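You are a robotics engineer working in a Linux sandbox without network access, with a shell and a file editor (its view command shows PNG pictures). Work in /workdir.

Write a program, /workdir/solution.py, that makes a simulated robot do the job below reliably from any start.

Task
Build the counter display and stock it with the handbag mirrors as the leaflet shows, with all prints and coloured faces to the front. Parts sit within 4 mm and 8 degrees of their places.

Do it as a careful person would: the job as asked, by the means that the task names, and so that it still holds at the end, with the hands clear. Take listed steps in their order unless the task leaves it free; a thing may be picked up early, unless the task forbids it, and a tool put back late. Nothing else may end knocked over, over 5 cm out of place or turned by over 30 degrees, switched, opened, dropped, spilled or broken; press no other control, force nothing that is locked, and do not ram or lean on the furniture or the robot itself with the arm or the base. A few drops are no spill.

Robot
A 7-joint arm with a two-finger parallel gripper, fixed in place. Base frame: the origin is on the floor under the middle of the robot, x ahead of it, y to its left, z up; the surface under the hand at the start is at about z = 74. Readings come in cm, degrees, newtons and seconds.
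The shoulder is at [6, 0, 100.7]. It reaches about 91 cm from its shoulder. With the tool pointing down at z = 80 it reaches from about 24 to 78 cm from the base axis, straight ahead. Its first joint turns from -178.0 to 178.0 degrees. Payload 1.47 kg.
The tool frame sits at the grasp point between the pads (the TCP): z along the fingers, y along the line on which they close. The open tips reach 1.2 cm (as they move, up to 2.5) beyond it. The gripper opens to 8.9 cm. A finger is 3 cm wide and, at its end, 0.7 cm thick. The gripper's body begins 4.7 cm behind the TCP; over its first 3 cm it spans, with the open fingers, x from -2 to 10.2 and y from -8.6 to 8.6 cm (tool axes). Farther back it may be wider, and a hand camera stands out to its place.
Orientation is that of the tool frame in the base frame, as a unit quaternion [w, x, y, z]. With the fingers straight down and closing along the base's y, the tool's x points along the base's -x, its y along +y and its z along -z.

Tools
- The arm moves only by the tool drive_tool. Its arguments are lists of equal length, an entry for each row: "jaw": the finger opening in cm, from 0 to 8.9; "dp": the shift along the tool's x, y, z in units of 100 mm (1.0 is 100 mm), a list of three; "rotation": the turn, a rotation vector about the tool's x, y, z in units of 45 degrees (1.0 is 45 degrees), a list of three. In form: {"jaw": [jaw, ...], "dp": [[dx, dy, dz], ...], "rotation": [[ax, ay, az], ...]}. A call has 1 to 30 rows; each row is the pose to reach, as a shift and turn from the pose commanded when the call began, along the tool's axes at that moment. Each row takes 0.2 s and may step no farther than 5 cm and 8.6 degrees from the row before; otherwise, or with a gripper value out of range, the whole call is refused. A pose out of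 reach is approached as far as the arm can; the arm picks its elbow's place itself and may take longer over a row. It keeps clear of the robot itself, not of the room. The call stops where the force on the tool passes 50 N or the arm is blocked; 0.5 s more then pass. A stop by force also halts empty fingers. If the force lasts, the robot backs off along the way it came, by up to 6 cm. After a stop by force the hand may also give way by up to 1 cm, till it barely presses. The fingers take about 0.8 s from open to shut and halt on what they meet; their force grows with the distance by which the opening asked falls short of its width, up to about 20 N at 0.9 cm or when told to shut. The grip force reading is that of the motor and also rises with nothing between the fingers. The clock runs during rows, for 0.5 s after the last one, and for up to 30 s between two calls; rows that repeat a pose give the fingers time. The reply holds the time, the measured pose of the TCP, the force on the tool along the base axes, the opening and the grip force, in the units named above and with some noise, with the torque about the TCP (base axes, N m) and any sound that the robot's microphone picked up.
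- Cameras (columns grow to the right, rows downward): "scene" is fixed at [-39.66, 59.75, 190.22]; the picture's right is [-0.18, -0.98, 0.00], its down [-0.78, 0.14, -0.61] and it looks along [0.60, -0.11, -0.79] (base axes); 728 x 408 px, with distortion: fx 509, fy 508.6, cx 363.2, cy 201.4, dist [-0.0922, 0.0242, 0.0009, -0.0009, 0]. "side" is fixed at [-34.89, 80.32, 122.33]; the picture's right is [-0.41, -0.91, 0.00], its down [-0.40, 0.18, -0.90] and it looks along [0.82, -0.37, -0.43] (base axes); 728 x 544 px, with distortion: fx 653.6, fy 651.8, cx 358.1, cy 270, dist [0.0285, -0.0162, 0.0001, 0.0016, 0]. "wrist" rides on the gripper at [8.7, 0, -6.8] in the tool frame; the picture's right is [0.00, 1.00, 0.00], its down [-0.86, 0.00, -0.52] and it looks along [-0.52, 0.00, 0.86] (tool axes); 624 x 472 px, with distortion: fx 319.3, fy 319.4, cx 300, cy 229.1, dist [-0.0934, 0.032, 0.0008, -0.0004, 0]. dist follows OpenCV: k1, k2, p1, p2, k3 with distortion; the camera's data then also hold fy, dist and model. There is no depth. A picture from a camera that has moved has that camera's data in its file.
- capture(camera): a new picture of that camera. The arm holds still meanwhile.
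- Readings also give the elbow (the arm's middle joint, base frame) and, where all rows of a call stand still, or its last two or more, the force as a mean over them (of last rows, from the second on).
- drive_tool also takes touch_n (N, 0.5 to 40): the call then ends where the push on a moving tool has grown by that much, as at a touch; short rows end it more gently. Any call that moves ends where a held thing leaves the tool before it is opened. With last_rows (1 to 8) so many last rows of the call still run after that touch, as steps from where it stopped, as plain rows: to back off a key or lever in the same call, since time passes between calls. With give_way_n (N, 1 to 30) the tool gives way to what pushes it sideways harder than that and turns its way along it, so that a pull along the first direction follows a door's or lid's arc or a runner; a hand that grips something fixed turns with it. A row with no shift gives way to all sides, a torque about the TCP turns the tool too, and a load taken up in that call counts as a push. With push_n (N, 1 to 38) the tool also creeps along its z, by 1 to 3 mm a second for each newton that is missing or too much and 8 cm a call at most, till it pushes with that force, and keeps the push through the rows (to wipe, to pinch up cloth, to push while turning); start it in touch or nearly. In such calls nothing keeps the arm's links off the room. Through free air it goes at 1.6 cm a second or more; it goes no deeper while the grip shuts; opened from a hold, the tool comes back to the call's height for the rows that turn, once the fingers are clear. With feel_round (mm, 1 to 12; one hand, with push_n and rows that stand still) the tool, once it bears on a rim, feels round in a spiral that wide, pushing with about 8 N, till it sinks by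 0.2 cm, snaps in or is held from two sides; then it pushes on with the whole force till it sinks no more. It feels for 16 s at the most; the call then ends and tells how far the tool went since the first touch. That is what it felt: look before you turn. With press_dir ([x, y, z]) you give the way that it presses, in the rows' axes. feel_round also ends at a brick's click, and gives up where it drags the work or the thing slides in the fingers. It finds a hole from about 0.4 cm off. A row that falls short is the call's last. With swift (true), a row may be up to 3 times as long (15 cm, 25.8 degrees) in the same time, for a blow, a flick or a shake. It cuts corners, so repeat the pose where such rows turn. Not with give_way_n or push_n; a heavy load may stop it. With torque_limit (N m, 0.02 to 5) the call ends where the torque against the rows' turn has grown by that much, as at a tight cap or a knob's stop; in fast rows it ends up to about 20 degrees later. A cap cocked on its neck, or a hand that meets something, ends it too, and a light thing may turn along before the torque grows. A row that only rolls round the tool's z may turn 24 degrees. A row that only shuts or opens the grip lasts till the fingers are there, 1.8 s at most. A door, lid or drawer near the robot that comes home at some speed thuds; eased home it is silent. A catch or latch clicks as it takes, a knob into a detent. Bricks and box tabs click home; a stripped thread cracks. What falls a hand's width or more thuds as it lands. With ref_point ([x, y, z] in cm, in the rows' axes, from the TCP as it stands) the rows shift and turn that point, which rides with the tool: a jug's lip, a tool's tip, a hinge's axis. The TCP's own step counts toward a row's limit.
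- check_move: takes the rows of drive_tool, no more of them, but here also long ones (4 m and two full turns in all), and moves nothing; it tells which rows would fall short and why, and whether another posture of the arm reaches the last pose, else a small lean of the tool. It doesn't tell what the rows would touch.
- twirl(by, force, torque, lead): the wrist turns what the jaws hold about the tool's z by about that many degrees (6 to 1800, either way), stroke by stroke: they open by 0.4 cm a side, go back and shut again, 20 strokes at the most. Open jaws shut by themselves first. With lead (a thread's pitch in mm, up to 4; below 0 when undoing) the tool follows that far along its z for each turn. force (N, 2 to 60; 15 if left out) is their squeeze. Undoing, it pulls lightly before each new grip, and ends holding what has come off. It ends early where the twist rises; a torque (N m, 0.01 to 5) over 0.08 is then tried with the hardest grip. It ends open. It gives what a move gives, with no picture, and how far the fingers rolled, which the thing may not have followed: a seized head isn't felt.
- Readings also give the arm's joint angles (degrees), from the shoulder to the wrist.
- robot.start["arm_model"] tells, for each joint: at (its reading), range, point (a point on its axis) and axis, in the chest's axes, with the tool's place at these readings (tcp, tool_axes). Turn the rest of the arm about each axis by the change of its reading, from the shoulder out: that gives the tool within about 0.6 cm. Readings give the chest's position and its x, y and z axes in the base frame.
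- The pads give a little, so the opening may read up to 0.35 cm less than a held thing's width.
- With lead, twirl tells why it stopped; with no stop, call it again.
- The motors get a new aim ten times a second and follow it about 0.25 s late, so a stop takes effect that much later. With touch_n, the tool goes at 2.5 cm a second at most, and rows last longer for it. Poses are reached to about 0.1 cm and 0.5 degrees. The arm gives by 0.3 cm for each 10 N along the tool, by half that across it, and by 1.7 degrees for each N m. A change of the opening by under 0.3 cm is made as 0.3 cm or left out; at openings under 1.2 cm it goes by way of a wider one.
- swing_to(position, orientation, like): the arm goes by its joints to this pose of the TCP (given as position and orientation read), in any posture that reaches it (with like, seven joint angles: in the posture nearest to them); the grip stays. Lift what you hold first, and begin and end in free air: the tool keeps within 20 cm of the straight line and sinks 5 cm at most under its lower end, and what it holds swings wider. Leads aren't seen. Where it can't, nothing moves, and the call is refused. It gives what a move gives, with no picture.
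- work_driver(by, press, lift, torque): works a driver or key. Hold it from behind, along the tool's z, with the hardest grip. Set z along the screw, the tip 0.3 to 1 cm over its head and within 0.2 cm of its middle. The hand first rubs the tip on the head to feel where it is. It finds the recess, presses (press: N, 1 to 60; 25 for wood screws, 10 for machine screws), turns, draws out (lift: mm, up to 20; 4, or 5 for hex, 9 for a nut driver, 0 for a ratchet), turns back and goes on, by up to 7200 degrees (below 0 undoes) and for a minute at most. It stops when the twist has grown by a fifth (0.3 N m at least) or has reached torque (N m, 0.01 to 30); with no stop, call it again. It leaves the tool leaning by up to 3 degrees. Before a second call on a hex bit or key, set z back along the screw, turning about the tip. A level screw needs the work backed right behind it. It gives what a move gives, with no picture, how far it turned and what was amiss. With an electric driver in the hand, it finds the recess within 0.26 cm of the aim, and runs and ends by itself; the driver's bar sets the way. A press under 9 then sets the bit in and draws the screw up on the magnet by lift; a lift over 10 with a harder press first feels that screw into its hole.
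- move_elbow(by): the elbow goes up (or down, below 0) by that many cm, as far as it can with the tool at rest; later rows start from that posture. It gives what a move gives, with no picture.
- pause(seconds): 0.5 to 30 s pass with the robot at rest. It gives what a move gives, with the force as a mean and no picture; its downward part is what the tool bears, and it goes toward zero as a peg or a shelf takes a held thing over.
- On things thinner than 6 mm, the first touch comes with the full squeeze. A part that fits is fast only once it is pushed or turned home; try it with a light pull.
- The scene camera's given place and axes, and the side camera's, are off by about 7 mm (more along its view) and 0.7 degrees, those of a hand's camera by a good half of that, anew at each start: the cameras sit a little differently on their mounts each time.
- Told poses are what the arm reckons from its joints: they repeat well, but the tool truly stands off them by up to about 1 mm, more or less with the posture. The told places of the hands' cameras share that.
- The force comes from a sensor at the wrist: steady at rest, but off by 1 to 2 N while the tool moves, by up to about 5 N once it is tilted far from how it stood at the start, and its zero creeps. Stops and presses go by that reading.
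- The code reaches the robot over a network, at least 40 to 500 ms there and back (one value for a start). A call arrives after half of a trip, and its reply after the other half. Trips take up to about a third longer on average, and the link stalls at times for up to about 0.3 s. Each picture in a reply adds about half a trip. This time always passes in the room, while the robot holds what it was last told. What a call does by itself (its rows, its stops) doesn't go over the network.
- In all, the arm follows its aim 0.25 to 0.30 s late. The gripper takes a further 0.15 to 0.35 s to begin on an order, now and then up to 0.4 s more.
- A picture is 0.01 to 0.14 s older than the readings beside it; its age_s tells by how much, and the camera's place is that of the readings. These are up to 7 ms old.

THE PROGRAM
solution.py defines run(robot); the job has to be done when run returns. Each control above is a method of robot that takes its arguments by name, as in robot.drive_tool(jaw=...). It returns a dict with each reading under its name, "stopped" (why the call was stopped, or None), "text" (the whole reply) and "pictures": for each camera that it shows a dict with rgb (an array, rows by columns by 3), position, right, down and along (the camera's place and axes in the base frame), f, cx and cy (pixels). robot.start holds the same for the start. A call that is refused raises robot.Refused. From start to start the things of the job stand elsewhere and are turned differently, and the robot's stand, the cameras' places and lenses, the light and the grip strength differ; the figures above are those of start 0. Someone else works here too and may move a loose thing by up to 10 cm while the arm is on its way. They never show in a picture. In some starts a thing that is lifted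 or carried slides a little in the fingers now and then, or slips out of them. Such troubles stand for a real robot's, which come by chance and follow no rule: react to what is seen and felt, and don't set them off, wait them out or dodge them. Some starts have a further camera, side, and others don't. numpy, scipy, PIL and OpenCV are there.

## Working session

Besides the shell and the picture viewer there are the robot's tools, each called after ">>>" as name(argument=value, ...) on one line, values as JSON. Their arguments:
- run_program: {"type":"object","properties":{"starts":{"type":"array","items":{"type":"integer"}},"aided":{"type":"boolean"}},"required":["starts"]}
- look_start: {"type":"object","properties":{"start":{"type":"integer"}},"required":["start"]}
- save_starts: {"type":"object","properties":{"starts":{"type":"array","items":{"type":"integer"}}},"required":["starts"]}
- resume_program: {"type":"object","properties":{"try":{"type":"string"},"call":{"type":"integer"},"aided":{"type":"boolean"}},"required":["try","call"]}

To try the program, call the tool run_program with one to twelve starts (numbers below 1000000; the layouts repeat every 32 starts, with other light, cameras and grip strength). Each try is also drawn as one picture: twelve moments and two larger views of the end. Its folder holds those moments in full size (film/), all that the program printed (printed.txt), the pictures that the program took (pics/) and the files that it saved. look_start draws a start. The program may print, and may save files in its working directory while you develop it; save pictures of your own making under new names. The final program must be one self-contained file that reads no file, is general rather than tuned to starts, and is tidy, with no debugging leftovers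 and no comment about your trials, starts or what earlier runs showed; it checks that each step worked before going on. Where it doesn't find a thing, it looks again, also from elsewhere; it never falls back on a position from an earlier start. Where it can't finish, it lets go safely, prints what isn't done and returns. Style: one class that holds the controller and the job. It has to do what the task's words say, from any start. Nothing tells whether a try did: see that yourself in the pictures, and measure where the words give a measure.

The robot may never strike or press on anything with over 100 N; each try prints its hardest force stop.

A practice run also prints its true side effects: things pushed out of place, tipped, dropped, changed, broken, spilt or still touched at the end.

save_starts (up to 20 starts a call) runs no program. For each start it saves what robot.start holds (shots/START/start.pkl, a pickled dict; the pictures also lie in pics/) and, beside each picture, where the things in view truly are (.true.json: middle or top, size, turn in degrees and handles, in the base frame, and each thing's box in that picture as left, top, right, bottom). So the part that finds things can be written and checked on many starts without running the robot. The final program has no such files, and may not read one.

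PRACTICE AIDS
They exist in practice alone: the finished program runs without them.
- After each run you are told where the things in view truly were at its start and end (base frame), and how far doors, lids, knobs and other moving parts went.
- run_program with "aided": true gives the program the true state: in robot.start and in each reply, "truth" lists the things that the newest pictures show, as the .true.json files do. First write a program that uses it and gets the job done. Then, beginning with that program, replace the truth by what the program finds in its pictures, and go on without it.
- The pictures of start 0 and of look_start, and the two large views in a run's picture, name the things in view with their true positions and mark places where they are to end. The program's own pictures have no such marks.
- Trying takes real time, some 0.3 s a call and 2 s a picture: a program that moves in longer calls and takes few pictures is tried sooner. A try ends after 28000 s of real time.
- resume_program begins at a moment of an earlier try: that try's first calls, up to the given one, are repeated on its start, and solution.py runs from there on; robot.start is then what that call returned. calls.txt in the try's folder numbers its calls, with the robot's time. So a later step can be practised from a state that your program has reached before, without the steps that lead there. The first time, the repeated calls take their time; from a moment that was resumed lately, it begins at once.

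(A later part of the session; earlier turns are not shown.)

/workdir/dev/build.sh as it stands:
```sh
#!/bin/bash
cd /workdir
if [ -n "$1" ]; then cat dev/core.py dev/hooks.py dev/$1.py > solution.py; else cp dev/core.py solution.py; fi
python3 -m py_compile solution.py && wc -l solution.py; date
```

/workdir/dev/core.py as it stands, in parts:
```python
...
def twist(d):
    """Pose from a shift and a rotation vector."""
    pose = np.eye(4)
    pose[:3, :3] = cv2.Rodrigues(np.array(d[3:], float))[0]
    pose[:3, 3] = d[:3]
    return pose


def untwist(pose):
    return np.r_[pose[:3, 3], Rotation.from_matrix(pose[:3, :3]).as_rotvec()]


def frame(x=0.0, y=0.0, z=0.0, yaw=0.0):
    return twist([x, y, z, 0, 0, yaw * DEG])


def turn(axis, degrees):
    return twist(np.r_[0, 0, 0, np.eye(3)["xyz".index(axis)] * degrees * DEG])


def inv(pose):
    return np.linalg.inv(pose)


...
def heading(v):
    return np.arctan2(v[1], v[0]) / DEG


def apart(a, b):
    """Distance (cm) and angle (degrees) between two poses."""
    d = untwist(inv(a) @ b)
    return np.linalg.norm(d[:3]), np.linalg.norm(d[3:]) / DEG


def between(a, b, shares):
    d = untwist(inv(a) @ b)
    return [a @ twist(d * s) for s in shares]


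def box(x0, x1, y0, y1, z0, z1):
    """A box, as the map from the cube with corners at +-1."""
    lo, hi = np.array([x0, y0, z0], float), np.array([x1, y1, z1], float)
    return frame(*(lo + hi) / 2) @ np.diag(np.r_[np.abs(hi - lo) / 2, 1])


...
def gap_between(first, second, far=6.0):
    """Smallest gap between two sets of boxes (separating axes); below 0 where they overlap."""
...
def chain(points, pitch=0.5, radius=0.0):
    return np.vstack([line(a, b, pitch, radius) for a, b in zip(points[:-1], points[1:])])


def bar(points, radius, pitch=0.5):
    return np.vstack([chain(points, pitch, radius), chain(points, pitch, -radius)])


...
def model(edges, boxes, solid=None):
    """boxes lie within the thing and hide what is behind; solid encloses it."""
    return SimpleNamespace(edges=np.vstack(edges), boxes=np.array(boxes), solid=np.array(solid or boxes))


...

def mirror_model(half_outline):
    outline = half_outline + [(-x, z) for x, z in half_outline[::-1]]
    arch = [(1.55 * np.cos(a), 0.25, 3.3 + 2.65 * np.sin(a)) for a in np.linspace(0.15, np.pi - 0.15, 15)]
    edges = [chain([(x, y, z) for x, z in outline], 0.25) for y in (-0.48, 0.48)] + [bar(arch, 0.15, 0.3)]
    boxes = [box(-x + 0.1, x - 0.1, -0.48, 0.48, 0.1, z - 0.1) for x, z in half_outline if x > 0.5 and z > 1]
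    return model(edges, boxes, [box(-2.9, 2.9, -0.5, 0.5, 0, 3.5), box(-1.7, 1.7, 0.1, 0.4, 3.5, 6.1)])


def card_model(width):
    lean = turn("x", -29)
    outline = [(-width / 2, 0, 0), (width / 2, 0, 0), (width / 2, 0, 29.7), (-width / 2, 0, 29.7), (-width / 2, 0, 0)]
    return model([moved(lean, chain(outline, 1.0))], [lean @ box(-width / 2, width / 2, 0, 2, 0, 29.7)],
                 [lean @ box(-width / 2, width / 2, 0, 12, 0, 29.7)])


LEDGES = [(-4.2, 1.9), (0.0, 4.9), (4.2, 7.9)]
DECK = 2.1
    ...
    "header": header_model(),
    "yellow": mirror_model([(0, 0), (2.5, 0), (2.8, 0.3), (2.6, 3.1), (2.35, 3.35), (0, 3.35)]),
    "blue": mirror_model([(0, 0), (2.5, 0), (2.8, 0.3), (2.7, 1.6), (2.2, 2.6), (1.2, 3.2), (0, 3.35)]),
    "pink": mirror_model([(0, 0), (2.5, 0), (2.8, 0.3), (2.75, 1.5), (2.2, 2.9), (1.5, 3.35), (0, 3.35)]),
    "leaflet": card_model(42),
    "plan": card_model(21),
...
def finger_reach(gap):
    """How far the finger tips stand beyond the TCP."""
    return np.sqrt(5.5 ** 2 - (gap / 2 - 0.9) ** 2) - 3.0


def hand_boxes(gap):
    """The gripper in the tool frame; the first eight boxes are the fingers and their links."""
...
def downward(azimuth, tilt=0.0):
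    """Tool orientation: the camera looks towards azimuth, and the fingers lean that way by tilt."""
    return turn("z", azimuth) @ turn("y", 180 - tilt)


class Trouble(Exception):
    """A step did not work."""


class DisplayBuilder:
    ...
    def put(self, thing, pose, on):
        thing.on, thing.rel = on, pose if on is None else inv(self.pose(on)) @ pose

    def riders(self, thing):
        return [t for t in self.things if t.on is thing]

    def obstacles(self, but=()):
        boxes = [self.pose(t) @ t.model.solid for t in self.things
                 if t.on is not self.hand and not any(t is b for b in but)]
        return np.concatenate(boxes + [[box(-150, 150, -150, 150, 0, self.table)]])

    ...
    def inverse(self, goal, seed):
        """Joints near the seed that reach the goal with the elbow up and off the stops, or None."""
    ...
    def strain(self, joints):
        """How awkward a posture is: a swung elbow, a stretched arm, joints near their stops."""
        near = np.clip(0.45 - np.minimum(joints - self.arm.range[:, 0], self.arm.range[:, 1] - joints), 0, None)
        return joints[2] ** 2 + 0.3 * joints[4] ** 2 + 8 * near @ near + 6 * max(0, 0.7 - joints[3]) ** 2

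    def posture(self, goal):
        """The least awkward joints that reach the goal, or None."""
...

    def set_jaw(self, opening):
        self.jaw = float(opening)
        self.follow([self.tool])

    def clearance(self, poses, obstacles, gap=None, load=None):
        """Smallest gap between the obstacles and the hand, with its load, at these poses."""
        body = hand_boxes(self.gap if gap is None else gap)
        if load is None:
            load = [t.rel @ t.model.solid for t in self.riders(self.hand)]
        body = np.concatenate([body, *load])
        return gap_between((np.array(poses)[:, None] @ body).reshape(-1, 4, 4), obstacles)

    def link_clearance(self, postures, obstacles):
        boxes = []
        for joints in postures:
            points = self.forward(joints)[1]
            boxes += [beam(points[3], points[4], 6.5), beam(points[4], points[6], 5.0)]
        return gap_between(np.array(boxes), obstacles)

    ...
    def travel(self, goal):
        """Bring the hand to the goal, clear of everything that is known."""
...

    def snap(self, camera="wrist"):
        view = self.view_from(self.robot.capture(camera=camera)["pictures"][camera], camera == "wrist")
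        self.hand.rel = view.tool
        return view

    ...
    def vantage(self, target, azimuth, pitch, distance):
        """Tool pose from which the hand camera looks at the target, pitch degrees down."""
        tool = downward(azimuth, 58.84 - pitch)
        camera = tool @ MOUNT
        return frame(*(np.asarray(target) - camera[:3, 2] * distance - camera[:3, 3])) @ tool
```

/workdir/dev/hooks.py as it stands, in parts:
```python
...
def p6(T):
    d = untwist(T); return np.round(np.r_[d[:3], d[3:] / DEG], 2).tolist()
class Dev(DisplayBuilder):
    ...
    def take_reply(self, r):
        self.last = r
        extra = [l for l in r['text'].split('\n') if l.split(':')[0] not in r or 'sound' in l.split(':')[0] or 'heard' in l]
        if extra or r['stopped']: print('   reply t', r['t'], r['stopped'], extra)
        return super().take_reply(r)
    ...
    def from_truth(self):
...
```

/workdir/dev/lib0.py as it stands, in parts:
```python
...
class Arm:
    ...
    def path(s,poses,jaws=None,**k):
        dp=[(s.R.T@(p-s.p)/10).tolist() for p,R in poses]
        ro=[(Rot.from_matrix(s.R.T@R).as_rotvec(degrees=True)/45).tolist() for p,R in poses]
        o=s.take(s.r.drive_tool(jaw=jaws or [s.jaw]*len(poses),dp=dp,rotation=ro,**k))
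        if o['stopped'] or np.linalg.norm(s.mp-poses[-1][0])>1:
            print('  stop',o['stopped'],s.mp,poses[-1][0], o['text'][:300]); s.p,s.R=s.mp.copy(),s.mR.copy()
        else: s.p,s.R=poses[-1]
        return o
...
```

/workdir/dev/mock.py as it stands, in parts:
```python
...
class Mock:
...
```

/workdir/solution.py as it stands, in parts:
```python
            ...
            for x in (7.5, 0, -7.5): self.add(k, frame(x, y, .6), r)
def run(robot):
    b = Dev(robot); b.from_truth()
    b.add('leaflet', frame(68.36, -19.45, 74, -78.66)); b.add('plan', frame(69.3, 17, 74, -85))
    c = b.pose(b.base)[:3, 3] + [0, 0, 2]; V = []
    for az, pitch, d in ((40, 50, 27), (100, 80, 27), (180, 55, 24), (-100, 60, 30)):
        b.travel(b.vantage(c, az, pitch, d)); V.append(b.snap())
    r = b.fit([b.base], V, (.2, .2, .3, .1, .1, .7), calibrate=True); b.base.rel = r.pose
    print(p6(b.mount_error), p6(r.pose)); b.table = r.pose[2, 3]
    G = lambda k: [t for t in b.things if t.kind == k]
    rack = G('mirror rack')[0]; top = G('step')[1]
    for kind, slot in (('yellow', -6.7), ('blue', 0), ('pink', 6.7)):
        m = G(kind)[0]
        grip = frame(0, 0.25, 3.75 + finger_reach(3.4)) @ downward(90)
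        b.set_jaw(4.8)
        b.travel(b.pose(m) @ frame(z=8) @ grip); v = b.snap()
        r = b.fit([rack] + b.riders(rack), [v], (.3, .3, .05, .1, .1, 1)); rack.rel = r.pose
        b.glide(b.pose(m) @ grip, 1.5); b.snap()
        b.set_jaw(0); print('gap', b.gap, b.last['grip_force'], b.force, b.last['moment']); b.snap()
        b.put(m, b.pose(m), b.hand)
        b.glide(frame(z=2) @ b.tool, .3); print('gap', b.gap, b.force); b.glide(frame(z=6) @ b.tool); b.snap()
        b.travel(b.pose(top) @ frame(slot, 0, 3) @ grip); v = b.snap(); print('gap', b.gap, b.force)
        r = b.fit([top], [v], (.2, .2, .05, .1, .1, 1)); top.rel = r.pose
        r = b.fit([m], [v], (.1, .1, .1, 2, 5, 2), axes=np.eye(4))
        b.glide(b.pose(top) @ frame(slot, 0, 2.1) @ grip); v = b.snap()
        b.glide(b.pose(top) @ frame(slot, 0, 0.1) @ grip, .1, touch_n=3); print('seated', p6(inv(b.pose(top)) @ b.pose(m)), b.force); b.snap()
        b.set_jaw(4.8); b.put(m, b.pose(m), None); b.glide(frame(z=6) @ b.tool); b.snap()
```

View /workdir/tmp/a.png

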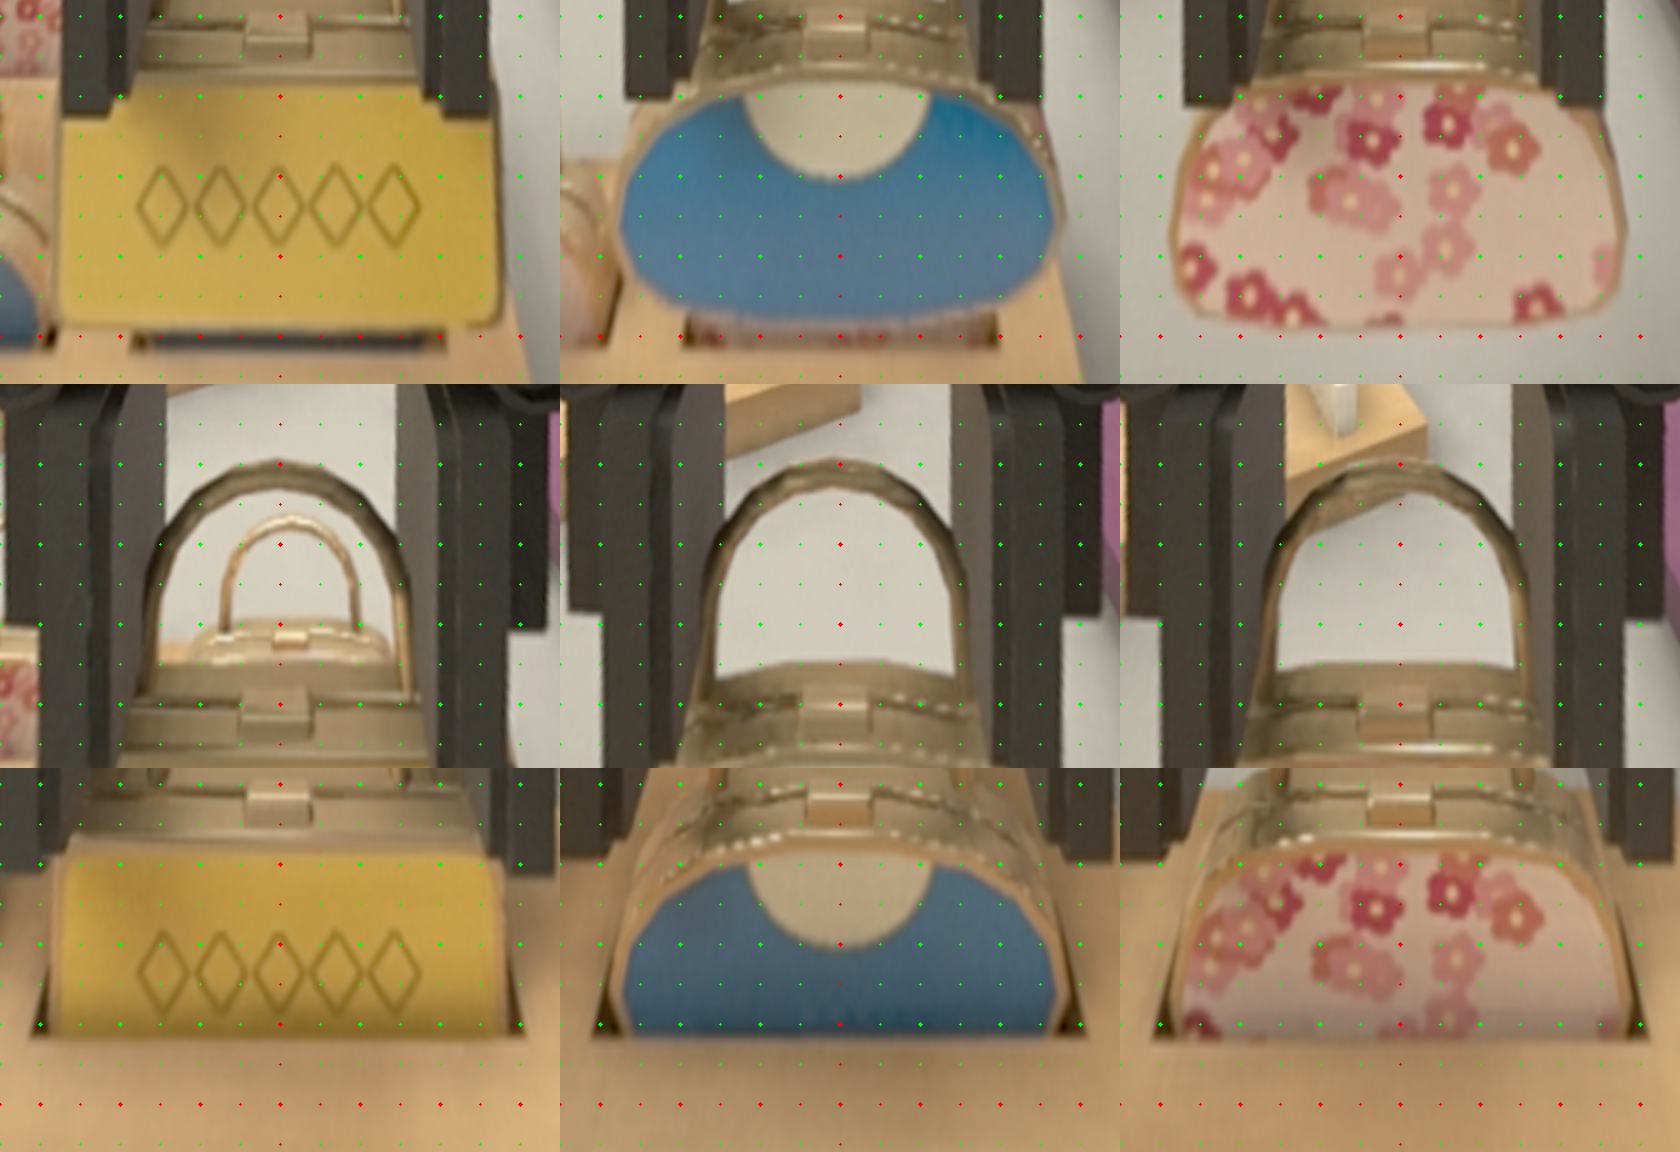

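```bash
cd /workdir && python3 - <<'E'
import re
s=open('dev/core.py').read()
a=s.index('def mirror_model'); b=s.index('def card_model')
s=s[:a]+'''def mirror_model(half_face):
    """half_face is the right half of the coloured face; a gold rim runs round it."""
    face, arch = (half + [(-x, z) for x, z in half[-2::-1]] for half in (
        half_face, [(1.58, 3.3), (1.56, 4.3), (1.44, 4.88), (1.13, 5.38), (0.63, 5.73), (0, 5.85)]))
    edges = [chain([(x, -0.5, z) for x, z in face], 0.25), bar([(x, 0.25, z) for x, z in arch], 0.125, 0.25),
             chain([(1.04 * x, 0.44, 1.08 * z - 0.12) for x, z in face], 0.4)]
    boxes = [box(-x, x, -0.47, 0.43, 0.3, z) for x, z in half_face if x > 0.5 and z > 1]
    return model(edges, boxes, [box(-2.9, 2.9, -0.5, 0.5, 0, 3.45), box(-1.7, 1.7, 0.1, 0.4, 3.45, 6.1)])


'''+s[b:]
a=s.index('    "yellow": mirror_model'); b=s.index('    "leaflet"')
s=s[:a]+'''    "yellow": mirror_model([(0, 0.13), (2.55, 0.14), (2.73, 0.35), (2.62, 2.95), (2.45, 3.15), (0, 3.16)]),
    "blue": mirror_model([(0, 0.2), (1.0, 0.24), (2.0, 0.45), (2.5, 0.85), (2.73, 1.42), (2.62, 1.95), (2.3, 2.5),
                          (1.8, 2.88), (1.1, 3.08), (0, 3.18)]),
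    "pink": mirror_model([(0, 0.13), (1.5, 0.15), (2.3, 0.27), (2.6, 0.6), (2.72, 1.35), (2.6, 2.0), (2.4, 2.55),
                          (2.0, 2.95), (1.3, 3.1), (0, 3.15)]),
'''+s[b:]

a=s.index('class Trouble')
s=s[:a]+'''def grips(point, azimuths, width, opening, bite, cost=0.0, axes=np.eye(4)):
    """Ways to pinch a thing at the point, at every tilt; the tips reach bite beyond it."""
    pinch = frame(z=finger_reach(width) - bite)
    return [SimpleNamespace(tool=frame(*point) @ axes @ downward(azimuth, tilt) @ inv(pinch), pinch=pinch,
                            width=width, opening=opening, cost=cost)
            for azimuth in azimuths for tilt in range(-130, 131, 10)]


HANDLE_GRIPS = grips((0, 0.25, 4.7), [90], 3.4, 4.8, 0.95) + grips((0, 0.25, 4.7), [-90], 3.4, 4.8, 0.95, 2.0)
GRIPS = {
    "side": grips((0, 3.7, 6.2), [90, -90], 0.8, 2.4, 1.5) + grips((0, 0.8, 3.5), [90, -90], 0.8, 2.4, 1.5, 0.3),
    "step": [g for x in (0, 2.5, -2.5, 5, -5) for opening in (5.2, 4.3)
             for g in grips((x, 0, 1.0), [0, 180], 3.6, opening, 0.65, 0.04 * x * x + 0.5 * (5.2 - opening))],
    "post": grips((0, 0, 14.4), range(0, 360, 30), 1.4, 3.2, 1.6),
    "ticket": grips((0, 0, 2.4), [0, 180], 0.37, 1.5, 0.75),
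    "header": [g for x in (0, 3, -3) for g in grips((x, 0, 4.2), [0, 180], 0.5, 2.6, 1.3, 0.1 * x * x)],
    "yellow": HANDLE_GRIPS, "blue": HANDLE_GRIPS, "pink": HANDLE_GRIPS,
}
# How deep each part goes into its seat, and the turns about z that leave it as it was.
DEPTH = {"side": 1.2, "step": 1.0, "post": 1.5, "ticket": 1.0, "header": 3.0, "yellow": 1.2, "blue": 1.2, "pink": 1.2}
SYMMETRY = {"step": (0, 180), "post": range(0, 360, 30)}
# The leaflet's rows from the top, left to right as seen from the front.
ROWS = {"top": ("pink", "yellow", "blue"), "middle": ("blue", "pink", "yellow"), "bottom": ("yellow", "blue", "pink")}
STANDOFF = 7.0


'''+s[a:]

s=s.replace('''    def obstacles(self, but=()):''','''    def family(self, thing):
        return [thing] + [t for rider in self.riders(thing) for t in self.family(rider)]

    def root(self, thing):
        return thing if thing.on is None else self.root(thing.on)

    def obstacles(self, but=()):''')
s=s.replace('''    def set_jaw(self, opening):''','''    def settle(self, goal):
        """Glide to the goal and take out the error that the joints' friction leaves."""
        for _ in range(3):
            if not self.glide(goal, 1.0):
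                raise Trouble(f"the arm was stopped ({self.stopped})")
            if apart(self.tool, goal)[0] < 0.04:
                break

    def set_jaw(self, opening):''')
s+='''
    # ------------------------------------------------------------ keeping track

    def refresh(self, thing, view):
        """Update the place of a thing that stands on the counter, with all that it carries."""
        group = self.family(thing)
        fit = self.fit(group, [view], (0.25, 0.25, 0.06, 0.15, 0.15, 1.0))
        if fit.share < 0.5:
            raise Trouble(f"the {thing.kind} is not where it was")
        thing.rel = fit.pose

    def refine(self, thing, view):
        """Update the place of a part within the play of its seat; the share of its edges that are found."""
        fit = self.fit(self.family(thing), [view], (0.08, 0.08, 0.03, 0.4, 0.4, 0.6))
        if fit.share > 0.45:
            self.put(thing, fit.pose, thing.on)
        return fit.share

    def check_hold(self, part, view):
        """Measure how the part lies in the fingers."""
        fit = self.fit([part], [view], (0.15, 0.1, 0.08, 0.5, 1.5, 0.8), self.grip.pinch)
        slid = self.fit([part], [view], (0.5, 0.1, 0.5, 0.7, 6, 1.0), self.grip.pinch)
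        if slid.share > fit.share + 0.08:
            fit = slid
        part.rel = fit.pose

    # ------------------------------------------------------------ planning a grasp

    def seat_pose(self, seat):
        """Where the part is to stand, from the present places of the things that carry it."""
        poses = [self.pose(host.part) @ rel for host, rel in seat.hosts]
        if len(poses) == 1:
            return poses[0]
        left, right = (p[:3, 3] for p in poses)
        return frame(*(left + right) / 2, heading(right - left))

    def station_cost(self, tool, part_pose, part, grip, opening, obstacles):
        """How hard it is to stand at this pose, to come and go along the fingers, and to lift the part."""
        back = tool @ frame(z=-STANDOFF)
        lifted = frame(z=DEPTH[part.kind] + 1.5) @ tool
        room = min(self.clearance(between(tool, back, [0, 0.3, 0.6, 1]), obstacles, opening, []),
                   self.clearance([lifted], obstacles, grip.width, []))
        joints = self.posture(tool) if room > 0.02 else None
        if joints is None or any(self.inverse(pose, joints) is None for pose in (back, lifted)):
            return np.inf
        if self.link_clearance([joints], obstacles) < 0.5:
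            return np.inf
        return 0.5 * self.strain(joints) + 0.25 / (room + 0.05) + 2 * max(0, 0.5 - room)

    def stances(self, part):
        """Poses in which a part can be gripped, with the extra opening and cost; a header may be tipped."""
        pose = self.pose(part)
        yield pose, 0.0, 0.0
        if part.kind == "header" and part.on is None and pose[2, 2] > 0.9:
            for tip in (-26, -18, -10, 10, 18, 26):
                foot = frame(y=-0.6 * np.sign(tip))
                yield pose @ foot @ turn("x", tip) @ inv(foot), 0.17 * abs(tip), 1 + 0.05 * abs(tip)

    def choose(self, parts, targets):
        """The best part, grip and target among those that the arm can carry out; or None."""
        options = []
        for part in parts:
            for (pose, extra, cost), grip in product(self.stances(part), GRIPS[part.kind]):
                pick = pose @ grip.tool
                for target in targets if pick[2, 2] < -0.6 else ():
                    down = -(target[2, :3] @ grip.tool[:3, 2])
                    if down > 0.6:
                        options.append(SimpleNamespace(
                            part=part, stance=inv(self.pose(part)) @ pose, grip=grip, pick=pick, target=target,
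                            opening=grip.opening + extra, cost=cost + grip.cost + 5 * (2 - down + pick[2, 2])))
        best, known = None, {}
        for option in sorted(options, key=lambda o: o.cost):
            if best and option.cost + 0.15 > best.cost:
                break
            part, grip = option.part, option.grip
            if gap_between(grip.tool @ hand_boxes(grip.width + 0.3), part.model.solid) < 0.05:
                continue
            for tool, opening in ((option.pick, option.opening), (option.target @ grip.tool, grip.opening)):
                key = (tool.round(1) + 0.0).tobytes(), opening
                if option.cost < np.inf and key not in known:
                    known[key] = self.station_cost(tool, None, part, grip, opening, self.obstacles([part]))
                option.cost += known.get(key, 0)
            if option.cost < (best.cost if best else np.inf):
                best = option
        return best

    # ------------------------------------------------------------ taking and placing

    def plan_for(self, seat):
        parts = [t for t in self.things if t.kind == seat.kind and not t.placed]
        targets = [self.seat_pose(seat) @ turn("z", a) for a in SYMMETRY.get(seat.kind, [0])]
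        plan = self.choose(parts, targets)
        if plan is None:
            raise Trouble(f"no way to take a {seat.kind}")
        plan.spin = inv(self.seat_pose(seat)) @ plan.target
        return plan

    def pick(self, plan):
        """Take the part as planned and lift it out."""
        part, grip = plan.part, plan.grip

        def aim():
            view = self.snap()
            self.refresh(self.root(part), view)
            if part.on is not None and self.refine(part, view) < 0.35:
                raise Trouble(f"the {part.kind} is not in its place")
            return self.pose(part) @ plan.stance @ grip.tool

        self.set_jaw(plan.opening)
        self.travel(plan.pick @ frame(z=-STANDOFF))
        goal = aim()
        self.glide(goal @ frame(z=-STANDOFF + 2))
        if not self.glide(goal, 0.5, touch_n=6):
            self.glide(goal @ frame(z=-STANDOFF))
            raise Trouble(f"the fingers met something beside the {part.kind}")
        self.settle(aim())
        self.set_jaw(0)
        if abs(self.gap - grip.width) > 0.4:
            self.let_go(plan.opening)
            raise Trouble(f"the fingers missed the {part.kind}")
        offset = untwist(inv(self.tool @ grip.pinch) @ self.pose(part) @ plan.stance @ grip.tool @ grip.pinch)
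        part.on, part.rel = self.hand, grip.pinch @ twist(offset * [1, 0, 1, 0, 1, 0]) @ inv(grip.tool @ grip.pinch)
        self.grip = grip
        if not self.glide(frame(z=DEPTH[part.kind] + 1.5) @ self.tool, 0.6):
            raise Trouble(f"the {part.kind} did not come up ({self.stopped})")

    def let_go(self, opening):
        self.set_jaw(opening)
        self.glide(self.tool @ frame(z=-STANDOFF), 1.5)

    def insert(self, part, seat, spin):
        """Carry the part over its seat and lower it till it stands."""
        depth = DEPTH[part.kind]

        def above(height, offset=(0, 0)):
            return self.seat_pose(seat) @ frame(*offset, height) @ spin @ inv(part.rel)

        def look():
            view = self.snap()
            self.refresh(self.base, view)
            for host, _ in seat.hosts:
                if host.part is not self.base:
                    self.refine(host.part, view)
            self.check_hold(part, view)

        self.travel(above(depth + 5))
        look()
        self.glide(above(depth + 3.5))
        self.glide(above(depth + 0.7), 1.0)
        for offset in ((0, 0), (0, 0), (0, 0.12), (0, -0.12), (0.12, 0), (-0.12, 0)):
            look()
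            self.settle(above(depth + 0.4, offset))
            self.glide(above(-0.5, offset), 0.1, touch_n=3)
            short = (inv(self.seat_pose(seat)) @ self.pose(part))[2, 3]
            if short < 0.45:
                return
            self.glide(above(depth + 0.7), 0.5)
        raise Trouble(f"the {part.kind} does not go in")

    def install(self, seat):
        plan = self.plan_for(seat)
        part = plan.part
        self.pick(plan)
        self.insert(part, seat, plan.spin)
        self.put(part, self.seat_pose(seat), seat.hosts[0][0].part if len(seat.hosts) == 1 else self.base)
        self.let_go(plan.grip.opening)
        view = self.snap()
        self.refresh(self.base, view)
        self.refine(part, view)
        seat.part, part.placed = part, True

    def list_seats(self):
        """The leaflet's steps in their order: each part's name and kind, and where it stands on what."""
        seats = []

        def add(name, kind, *hosts):
            seats.append(SimpleNamespace(name=name, kind=kind, hosts=hosts, part=None))
            return seats[-1]

        base, hands = SimpleNamespace(part=self.base), (("left", -1), ("right", 1))
        sides = [add(f"{name} side", "side", (base, frame(11.2 * s, 0, DECK))) for name, s in hands]
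        steps = {level: add(f"{level} step", "step", *[(side, frame(0, y, z)) for side in sides])
                 for level, (y, z) in zip(("bottom", "middle", "top"), LEDGES)}
        posts = [add(f"{name} post", "post", (base, frame(8.5 * s, 8, DECK - DEPTH["post"]))) for name, s in hands]
        add("price ticket", "ticket", (base, frame(0, -8.2, DECK - DEPTH["ticket"])))
        add("header sign", "header", *[(post, frame(z=16.3)) for post in posts])
        for level, colours in ROWS.items():
            for colour, x in zip(colours, (-6.7, 0, 6.7)):
                add(f"{colour} mirror of the {level} row", colour, (steps[level], frame(x, 0, 0.6)))
        return seats
'''
open('dev/core.py','w').write(s)

h=open('dev/hooks.py').read()
h=h.replace("    def snap(self","""    def glide(self, goal, pace=3.0, **o):
        r = super().glide(goal, pace, **o)
        if pace <= 1 and getattr(self, 'verbose', 1): print('     glide', pace, o, 'err', p6(frame(*(self.tool[:3,3]-goal[:3,3])) @ twist(np.r_[0,0,0,untwist(self.tool @ inv(goal))[3:]])), 'F', self.force)
        return r
    def choose(self, parts, targets):
        t0 = time.time(); p = super().choose(parts, targets)
        if p: print(f" plan {p.part.kind} cost {p.cost:.2f} grip {p6(p.grip.tool @ p.grip.pinch)[:3]} look {np.round(p.grip.tool[:3,0],2)} z {np.round(p.grip.tool[:3,2],2)} open {p.opening} {time.time()-t0:.1f}s")
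        return p
    def set_jaw(self, o):
        super().set_jaw(o)
        if o == 0: print('     shut', self.gap, self.last['grip_force'], self.force)
    def insert(self, part, seat, spin):
        super().insert(part, seat, spin); print('     seated', p6(inv(self.seat_pose(seat) @ spin) @ self.pose(part)))
    def snap(self""")
h=h.replace("print('   reply t', r['t'], r['stopped'], extra)","print('   reply t', r['t'], (r['stopped'] or '')[:70], extra)")
open('dev/hooks.py','w').write(h)
open('dev/exp2.py','w').write('''def run(robot):
    b = Dev(robot); b.from_truth()
    b.add('leaflet', frame(68.36, -19.45, 74, -78.66)); b.add('plan', frame(69.3, 17, 74, -85))
    c = b.pose(b.base)[:3, 3] + [0, 0, 2]; V = []
    for az, pitch, d in ((40, 50, 27), (100, 80, 27), (180, 55, 24), (-100, 60, 30)):
        b.travel(b.vantage(c, az, pitch, d)); V.append(b.snap())
    r = b.fit([b.base], V, (.2, .2, .3, .1, .1, .7), calibrate=True); b.base.rel = r.pose
    print(p6(b.mount_error), p6(r.pose)); b.table = r.pose[2, 3]
    for seat in b.list_seats():
        print('==', seat.name, b.last['t'])
        b.install(seat)
''')
E
cat > tmp/mk/t.py <<'E'
import sys; sys.path.insert(0,'/workdir'); sys.path.insert(0,'/workdir/dev')
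import solution as S, mock, numpy as np
from types import SimpleNamespace as NS
class D(S.Dev):
    verbose=0
    def snap(s,camera='wrist'): return None
    def fit(s,g,v,spread,axes=None,start=None,calibrate=False):
        t=g[0]; return NS(pose=t.rel if t.on is s.hand else s.pose(t),share=1,count=100)
    def pick(s,plan): s.robot.width=plan.grip.width; super().pick(plan)
    def glide(s,goal,pace=3.0,**o):
        if pace==.1: goal=S.frame(z=.5)@goal
        return super().glide(goal,pace,**o)
S.Dev=D
S.run(mock.Mock(16))
E
dev/build.sh exp2 && cd tmp/mk && time python3 t.py 2>&1 | grep -v "shut\|seated" | cut -c1-200 | tail -50
```

```text
956 solution.py
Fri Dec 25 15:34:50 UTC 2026
[0.0, 0.0, 0.0, 0.0, 0.0, 0.0] [41.1, 2.3, 74.0, 0.0, 0.0, 0.0]
== left side 26.4
 plan side cost 0.57 grip [0.0, 3.7, 6.2] look [-0.  1. -0.] z [ 0. -0. -1.] open 2.4 0.2s
== right side 61.7
 plan side cost 0.34 grip [0.0, 3.7, 6.2] look [-0.  1. -0.] z [ 0. -0. -1.] open 2.4 0.1s
== bottom step 99.8
 plan step cost 0.52 grip [0.0, 0.0, 1.0] look [ 1. -0. -0.] z [-0.  0. -1.] open 5.2 0.3s
== middle step 134.4
 plan step cost 0.56 grip [0.0, 0.0, 1.0] look [ 1. -0. -0.] z [-0.  0. -1.] open 5.2 0.5s
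== top step 164.5
 plan step cost 0.56 grip [0.0, 0.0, 1.0] look [ 1. -0. -0.] z [-0.  0. -1.] open 5.2 0.4s
== left post 196.2
 plan post cost 0.26 grip [0.0, 0.0, 14.4] look [ 0.  1. -0.] z [-0. -0. -1.] open 3.2 0.3s
== right post 234.5
 plan post cost 0.19 grip [0.0, 0.0, 14.4] look [ 0.  1. -0.] z [-0. -0. -1.] open 3.2 0.2s
== price ticket 271.0
 plan ticket cost 2.13 grip [0.0, 0.0, 2.4] look [ 1. -0. -0.] z [-0.  0. -1.] open 1.5 0.2s
== header sign 303.6
 plan header cost 0.14 grip [0.0, 0.0, 4.2] look [ 1. -0. -0.] z [-0.  0. -1.] open 2.6 0.0s
== pink mirror of the top row 341.6
 plan pink cost 0.48 grip [0.0, 0.25, 4.7] look [-0. -1. -0.] z [ 0.  0. -1.] open 4.8 0.1s
== yellow mirror of the top row 384.6
 plan yellow cost 0.51 grip [0.0, 0.25, 4.7] look [-0. -1. -0.] z [ 0.  0. -1.] open 4.8 0.1s
== blue mirror of the top row 430.2
 plan blue cost 0.51 grip [0.0, 0.25, 4.7] look [-0. -1. -0.] z [ 0.  0. -1.] open 4.8 0.1s
== blue mirror of the middle row 475.9
 plan blue cost 0.57 grip [0.0, 0.25, 4.7] look [-0. -1. -0.] z [ 0.  0. -1.] open 4.8 0.0s
== pink mirror of the middle row 522.1
 plan pink cost 0.45 grip [0.0, 0.25, 4.7] look [-0. -1. -0.] z [ 0.  0. -1.] open 4.8 0.0s
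== yellow mirror of the middle row 568.1
 plan yellow cost 0.53 grip [0.0, 0.25, 4.7] look [-0. -1. -0.] z [ 0.  0. -1.] open 4.8 0.0s
== yellow mirror of the bottom row 613.8
 plan yellow cost 0.63 grip [0.0, 0.25, 4.7] look [-0. -1. -0.] z [ 0.  0. -1.] open 4.8 0.0s
== blue mirror of the bottom row 659.9
 plan blue cost 0.50 grip [0.0, 0.25, 4.7] look [-0. -1. -0.] z [ 0.  0. -1.] open 4.8 0.0s
== pink mirror of the bottom row 706.4
 plan pink cost 0.45 grip [0.0, 0.25, 4.7] look [-0. -1. -0.] z [ 0.  0. -1.] open 4.8 0.0s
real	0m7.582s
user	0m7.486s
sys	0m0.110s
```

>>> run_program(starts=[16], aided=true)

```text
start 16: the program crashed; ended at 335 s after 241 calls; force stops 0; side effects: cd post1 is still touched; picture: runs/010_start16/film.png
truly, at the start (base frame, cm): display base middle [41.1, 2.3, 75.0], turned 0.0 degrees; stepped side middle [54.5, 28.3, 80.4], turned -71.0 degrees; sign post middle [51.8, 33.2, 84.3], turned 109.0 degrees; stepped side middle [56.1, 23.6, 80.4], turned -71.0 degrees; sign post middle [55.3, 37.8, 84.3], turned 109.0 degrees; slotted step middle [25.9, -29.7, 74.9], turned -94.0 degrees; slotted step middle [33.9, -28.3, 74.9], turned -96.0 degrees; slotted step middle [41.7, -24.0, 74.9], turned -86.0 degrees; header sign middle [60.9, -16.8, 76.7], turned -88.0 degrees; price ticket middle [49.1, -30.7, 76.5], turned -89.0 degrees; handbag mirror middle [27.7, 37.7, 77.6], turned -98.0 degrees; handbag mirror middle [31.8, 37.1, 77.6], turned -98.0 degrees; handbag mirror middle [36.0, 36.5, 77.6], turned -98.0 degrees; handbag mirror middle [30.7, 29.7, 77.6], turned -98.0 degrees; handbag mirror middle [34.9, 29.1, 77.6], turned -98.0 degrees; handbag mirror middle [26.6, 30.3, 77.6], turned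 -98.0 degrees
truly, at the end (base frame, cm): display base middle [41.1, 2.3, 75.0], turned 0.0 degrees; stepped side middle [52.4, 2.3, 80.1], turned 0.0 degrees; sign post middle [51.8, 33.2, 84.3], turned 109.0 degrees; stepped side middle [29.9, 2.4, 80.1], turned 0.0 degrees; sign post middle [32.6, 10.3, 86.4], turned -30.0 degrees; slotted step middle [41.2, 6.5, 85.0], turned -1.0 degrees; slotted step middle [41.1, 2.4, 82.0], turned -1.0 degrees; slotted step middle [41.1, -1.8, 79.0], turned 0.0 degrees; header sign middle [60.9, -16.8, 76.7], turned -88.0 degrees; price ticket middle [49.1, -30.7, 76.5], turned -89.0 degrees; handbag mirror middle [27.7, 37.7, 77.6], turned -98.0 degrees; handbag mirror middle [31.8, 37.1, 77.6], turned -98.0 degrees; handbag mirror middle [36.0, 36.5, 77.6], turned -98.0 degrees; handbag mirror middle [30.7, 29.7, 77.6], turned -98.0 degrees; handbag mirror middle [34.9, 29.1, 77.6], turned -98.0 degrees; handbag mirror middle [26.6, 30.3, 77.6], turned -98.0 degrees
re 0.85 n 665 d [-0.0, 0.01, -0.01, 0.01, -0.03, -0.03] sd [0.02, 0.01, 0.02, 0.06, 0.09, 0.04] 0.2s
   fit post*+0 v[43] share 0.90 n 42 d [0.07, -0.0, 0.01, -0.02, -0.32, -0.01] sd [0.06, 0.0, 0.05, 0.06, 0.61, 0.8] 0.0s
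   fit post*+0 v[43] share 0.91 n 40 d [0.04, 0.0, -0.3, -0.01, -0.03, -0.01] sd [0.07, 0.0, 0.06, 0.06, 0.63, 1.0] 0.0s
     glide 1.0 {} err [-0.08, -0.02, 0.02, 0.56, -0.06, 0.05] F [-0.1 -0.2 -0.8]
     glide 1.0 {} err [0.07, -0.01, -0.01, -0.1, -0.05, 0.05] F [-0.2 -0.3 -0.9]
     glide 1.0 {} err [-0.04, 0.05, -0.04, -0.1, -0.05, 0.05] F [ 0.1 -0.4 -0.7]
   reply t 327.3 stopped in row 6: the force on the tool changed by as much as was aske []
     glide 0.1 {'touch_n': 3} err [-0.04, -0.01, 2.12, -0.1, -0.05, 0.05] F [-0.5 -0.3  0.3]
     glide 0.5 {} err [-0.05, 0.01, 0.01, -0.1, -0.05, 0.05] F [ 0.  -0.2 -0.9]
   fit base+5 v[44] share 0.84 n 662 d [0.01, 0.0, 0.0, 0.01, -0.01, -0.0] sd [0.02, 0.01, 0.02, 0.07, 0.09, 0.04] 0.1s
   fit post*+0 v[44] share 0.88 n 43 d [-0.01, -0.0, 0.01, 0.01, 0.1, -0.0] sd [0.06, 0.0, 0.05, 0.06, 0.61, 0.8] 0.0s
   fit post*+0 v[44] share 0.91 n 42 d [-0.04, 0.0, 0.04, 0.01, 0.49, -0.01] sd [0.07, 0.0, 0.07, 0.06, 0.73, 1.0] 0.0s
     glide 1.0 {} err [0.05, 0.01, 0.03, 0.08, 0.43, 0.05] F [-0.3 -0.3 -0.9]
     glide 1.0 {} err [-0.09, -0.01, -0.03, 0.12, -0.33, 0.06] F [-0.2 -0.3 -0.9]
     glide 1.0 {} err [0.05, 0.01, -0.05, -0.31, -0.06, -0.45] F [-0.2 -0.3 -0.9]
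   reply t 334.0 stopped in row 6: the force on the tool changed by as much as was aske []
     glide 0.1 {'touch_n': 3} err [0.05, -0.0, 2.1, -0.31, -0.06, -0.45] F [ 0.  -0.3  0.2]
     glide 0.5 {} err [-0.07, -0.03, 0.01, 0.51, 0.15, 0.05] F [-0.2 -0.3 -0.8]
Traceback (most recent call last):
  File "solution.py", line 956, in run
    b.install(seat)
    ~~~~~~~~~^^^^^^
  File "solution.py", line 859, in install
    self.insert(part, seat, plan.spin)
    ~~~~~~~~~~~^^^^^^^^^^^^^^^^^^^^^^^
  File "solution.py", line 912, in insert
    super().insert(part, seat, spin); print('     seated', p6(inv(self.seat_pose(seat) @ spin) @ self.pose(part)))
    ~~~~~~~~~~~~~~^^^^^^^^^^^^^^^^^^
  File "solution.py", line 853, in insert
    raise Trouble(f"the {part.kind} does not go in")
<run_path>.Trouble: the post does not go in
```

```bash
cd /workdir && sed -n '1,42p' runs/010_start16/printed.txt | cut -c1-150; grep -n "==\|seated\|touch_n': 3" runs/010_start16/printed.txt | cut -c1-140; python3 dev/vs.py 10 "[4,5,6,7,8,15,16,17,18,20,36,38]" 4 0.68 1
```

```text
   fit base+0 v[0, 1, 2, 3] share 0.95 n 1264 d [0.11, 0.01, 0.03, -0.05, -0.01, -0.17] sd [0.01, 0.01, 0.04, 0.07, 0.06, 0.25] 0.6s
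[-0.13, 0.09, 0.37, -0.11, -0.12, 0.3] [41.21, 2.31, 74.03, -0.05, -0.01, -0.17]
== left side 19.2
 plan side cost 0.56 grip [0.0, 3.7, 6.2] look [-0.  1. -0.] z [ 0. -0. -1.] open 2.4 0.2s
   fit parts rack+4 v[4] share 0.82 n 510 d [-0.03, 0.13, 0.02, -0.14, 0.07, -0.16] sd [0.01, 0.01, 0.02, 0.07, 0.06, 0.06] 0.1s
   fit side+0 v[4] share 0.92 n 144 d [0.0, 0.03, -0.02, 0.17, 0.01, -0.02] sd [0.01, 0.02, 0.03, 0.11, 0.08, 0.07] 0.0s
     glide 0.5 {'touch_n': 6} err [0.03, 0.02, -0.03, 0.39, -0.03, 0.29] F [-0.2 -0.2 -0.2]
   fit parts rack+4 v[5] share 0.76 n 272 d [0.01, 0.0, 0.02, -0.11, 0.03, -0.03] sd [0.01, 0.01, 0.01, 0.07, 0.04, 0.05] 0.1s
   fit side+0 v[5] share 0.86 n 82 d [0.01, -0.0, 0.0, -0.02, -0.03, 0.08] sd [0.03, 0.03, 0.02, 0.14, 0.08, 0.22] 0.0s
     glide 1.0 {} err [0.02, 0.06, 0.0, -0.24, -0.26, -0.35] F [-0.2 -0.3 -0.2]
     glide 1.0 {} err [-0.04, -0.01, -0.01, 0.04, 0.13, 0.24] F [-0.1 -0.3 -0.1]
     glide 1.0 {} err [-0.04, -0.01, -0.01, 0.04, 0.13, 0.24] F [-0.1 -0.2  0.1]
     shut 0.79 20.9 [-0.06 -0.12 -0.17]
     glide 0.6 {} err [-0.03, -0.03, -0.04, 0.0, 0.0, 0.0] F [ 0.1 -0.1 -0.5]
   fit base+0 v[6] share 0.93 n 227 d [0.05, 0.0, 0.02, 0.01, -0.02, 0.08] sd [0.01, 0.01, 0.02, 0.07, 0.08, 0.05] 0.2s
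   fit side*+0 v[6] share 0.88 n 66 d [-0.06, 0.03, 0.08, 0.1, 0.35, 0.2] sd [0.03, 0.03, 0.04, 0.09, 0.19, 0.66] 0.0s
   fit side*+0 v[6] share 0.89 n 65 d [-0.19, 0.04, 0.26, 0.17, 0.99, 0.14] sd [0.04, 0.03, 0.05, 0.09, 0.21, 0.7] 0.0s
     glide 1.0 {} err [-0.03, 0.02, 0.04, 0.09, -0.11, -0.02] F [-0.3 -0.3 -0.4]
   fit base+0 v[7] share 0.88 n 143 d [-0.01, -0.03, -0.01, 0.03, -0.05, -0.02] sd [0.01, 0.01, 0.02, 0.09, 0.07, 0.04] 0.1s
   fit side*+0 v[7] share 0.88 n 66 d [-0.07, -0.0, 0.09, 0.02, 0.36, 0.07] sd [0.03, 0.03, 0.04, 0.08, 0.2, 0.62] 0.0s
   fit side*+0 v[7] share 0.88 n 66 d [-0.12, -0.0, 0.17, 0.04, 0.64, 0.19] sd [0.03, 0.03, 0.04, 0.09, 0.21, 0.71] 0.0s
     glide 1.0 {} err [-0.02, -0.01, -0.04, -0.23, -0.05, 0.33] F [-0.2 -0.2 -0.4]
     glide 1.0 {} err [0.04, 0.07, 0.05, -0.15, 0.03, -0.15] F [-0.2 -0.4 -0.4]
     glide 1.0 {} err [-0.01, -0.01, 0.0, 0.09, 0.44, -0.16] F [-0.1 -0.3 -0.5]
   reply t 54.9 stopped in row 10: the force on the tool changed by as much as was ask []
     glide 0.1 {'touch_n': 3} err [0.02, 0.01, 1.33, 0.26, -0.21, -0.15] F [ 0.  -0.3 -0.4]
     glide 0.5 {} err [-0.0, 0.02, 0.02, -0.15, 0.03, -0.15] F [-0.2 -0.1 -0.5]
   fit base+0 v[8] share 0.90 n 147 d [-0.0, 0.01, 0.0, -0.01, 0.03, -0.04] sd [0.01, 0.01, 0.02, 0.08, 0.07, 0.04] 0.1s
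   fit side*+0 v[8] share 0.88 n 67 d [-0.03, -0.01, 0.05, 0.02, 0.15, 0.16] sd [0.03, 0.03, 0.04, 0.08, 0.2, 0.61] 0.0s
   fit side*+0 v[8] share 0.88 n 67 d [-0.05, -0.0, 0.07, 0.03, 0.23, 0.14] sd [0.03, 0.03, 0.04, 0.08, 0.21, 0.68] 0.0s
     glide 1.0 {} err [-0.12, 0.03, 0.03, -0.07, 0.1, 0.21] F [-0.2 -0.2 -0.4]
     glide 1.0 {} err [0.07, -0.03, -0.04, -0.07, 0.1, 0.21] F [-0.4 -0.4 -0.4]
     glide 1.0 {} err [-0.08, -0.05, -0.02, 0.42, -0.23, -0.27] F [-0.2 -0.2 -0.5]
   reply t 62.7 stopped in row 11: the force on the tool changed by as much as was ask []
     glide 0.1 {'touch_n': 3} err [0.01, 0.05, 1.23, 0.01, 0.18, -0.28] F [-0.4 -0.3 -0.6]
     glide 0.5 {} err [-0.06, -0.04, 0.06, 0.1, 0.1, 0.37] F [-0.1 -0.1 -0.5]
   fit base+0 v[9] share 0.90 n 146 d [0.02, 0.01, 0.01, 0.02, -0.01, 0.04] sd [0.01, 0.01, 0.02, 0.08, 0.07, 0.04] 0.1s
   fit side*+0 v[9] share 0.88 n 68 d [-0.02, -0.0, 0.02, 0.01, 0.1, 0.13] sd [0.03, 0.03, 0.03, 0.08, 0.17, 0.61] 0.0s
   fit side*+0 v[9] share 0.89 n 67 d [-0.02, 0.0, 0.04, 0.01, 0.1, 0.02] sd [0.03, 0.03, 0.04, 0.08, 0.19, 0.68] 0.0s
     glide 1.0 {} err [-0.04, 0.02, -0.08, -0.15, -0.37, 0.05] F [-0.2 -0.3 -0.6]
     glide 1.0 {} err [-0.05, 0.01, 0.02, 0.18, 0.12, 0.04] F [ 0.  -0.3 -0.5]
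     glide 1.0 {} err [0.09, 0.01, 0.0, 0.18, 0.12, 0.04] F [-0.1 -0.1 -0.7]
3:== left side 19.2
26:     glide 0.1 {'touch_n': 3} err [0.02, 0.01, 1.33, 0.26, -0.21, -0.15] F [ 0.  -0.3 -0.4]
35:     glide 0.1 {'touch_n': 3} err [0.01, 0.05, 1.23, 0.01, 0.18, -0.28] F [-0.4 -0.3 -0.6]
44:     glide 0.1 {'touch_n': 3} err [0.02, -0.01, 1.26, 0.18, 0.12, 0.04] F [ 0.  -0.6  0.1]
53:     glide 0.1 {'touch_n': 3} err [-0.02, 0.06, 1.14, 0.07, 0.2, 0.0] F [-0.4  0.   0.3]
62:     glide 0.1 {'touch_n': 3} err [-0.05, 0.06, 1.35, 0.13, -0.04, -0.07] F [-0.7 -0.4  0.3]
69:     glide 0.1 {'touch_n': 3} err [0.02, 0.03, 0.48, -0.0, -0.23, -0.01] F [-0.3 -0.6  0.6]
70:     seated [-0.07, 0.03, -0.02, 0.0, -0.23, -0.01]
73:== right side 96.8
95:     glide 0.1 {'touch_n': 3} err [-0.0, 0.0, 1.28, 0.01, -0.17, -0.09] F [-0.3  0.4 -0.8]
104:     glide 0.1 {'touch_n': 3} err [0.02, -0.01, 1.21, 0.01, -0.15, -0.03] F [-0.3 -0.1 -0.6]
113:     glide 0.1 {'touch_n': 3} err [0.05, -0.04, 0.5, -0.05, 0.1, 0.16] F [-0.2 -0.8  0.1]
114:     seated [0.04, 0.08, 0.0, -0.05, 0.1, 0.16]
117:== bottom step 153.4
142:     glide 0.1 {'touch_n': 3} err [0.03, 0.04, 0.58, 0.01, 0.13, -0.04] F [ 0.  -0.5  0.5]
143:     seated [0.03, 0.05, 0.08, 0.0, 0.13, -0.04]
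146:== middle step 192.8
171:     glide 0.1 {'touch_n': 3} err [0.01, 0.01, 0.6, -0.09, 0.19, -0.1] F [-0.3 -0.5 -0.1]
172:     seated [0.01, 0.01, 0.1, -0.09, 0.19, -0.1]
175:== top step 228.7
199:     glide 0.1 {'touch_n': 3} err [0.05, 0.01, 0.57, -0.0, 0.09, -0.06] F [-0.1 -0.4  0.1]
200:     seated [0.05, 0.01, 0.07, -0.0, 0.09, -0.06]
203:== left post 263.1
226:     glide 0.1 {'touch_n': 3} err [0.02, 0.02, 2.02, 0.05, 0.05, -0.09] F [-0.2 -0.2  0. ]
235:     glide 0.1 {'touch_n': 3} err [0.03, 0.01, 2.05, -0.13, -0.2, 0.02] F [-0.3 -0.4  0.5]
244:     glide 0.1 {'touch_n': 3} err [0.07, -0.01, 2.06, -0.01, -0.18, 0.03] F [-0.5 -0.4  0.4]
253:     glide 0.1 {'touch_n': 3} err [-0.02, 0.0, 2.12, -0.05, -0.27, 0.01] F [-0.3  0.1  0.4]
262:     glide 0.1 {'touch_n': 3} err [-0.04, -0.01, 2.12, -0.1, -0.05, 0.05] F [-0.5 -0.3  0.3]
271:     glide 0.1 {'touch_n': 3} err [0.05, -0.0, 2.1, -0.31, -0.06, -0.45] F [ 0.  -0.3  0.2]
285:    super().insert(part, seat, spin); print('     seated', p6(inv(self.seat_pose(seat) @ spin) @ self.pose(part)))
```

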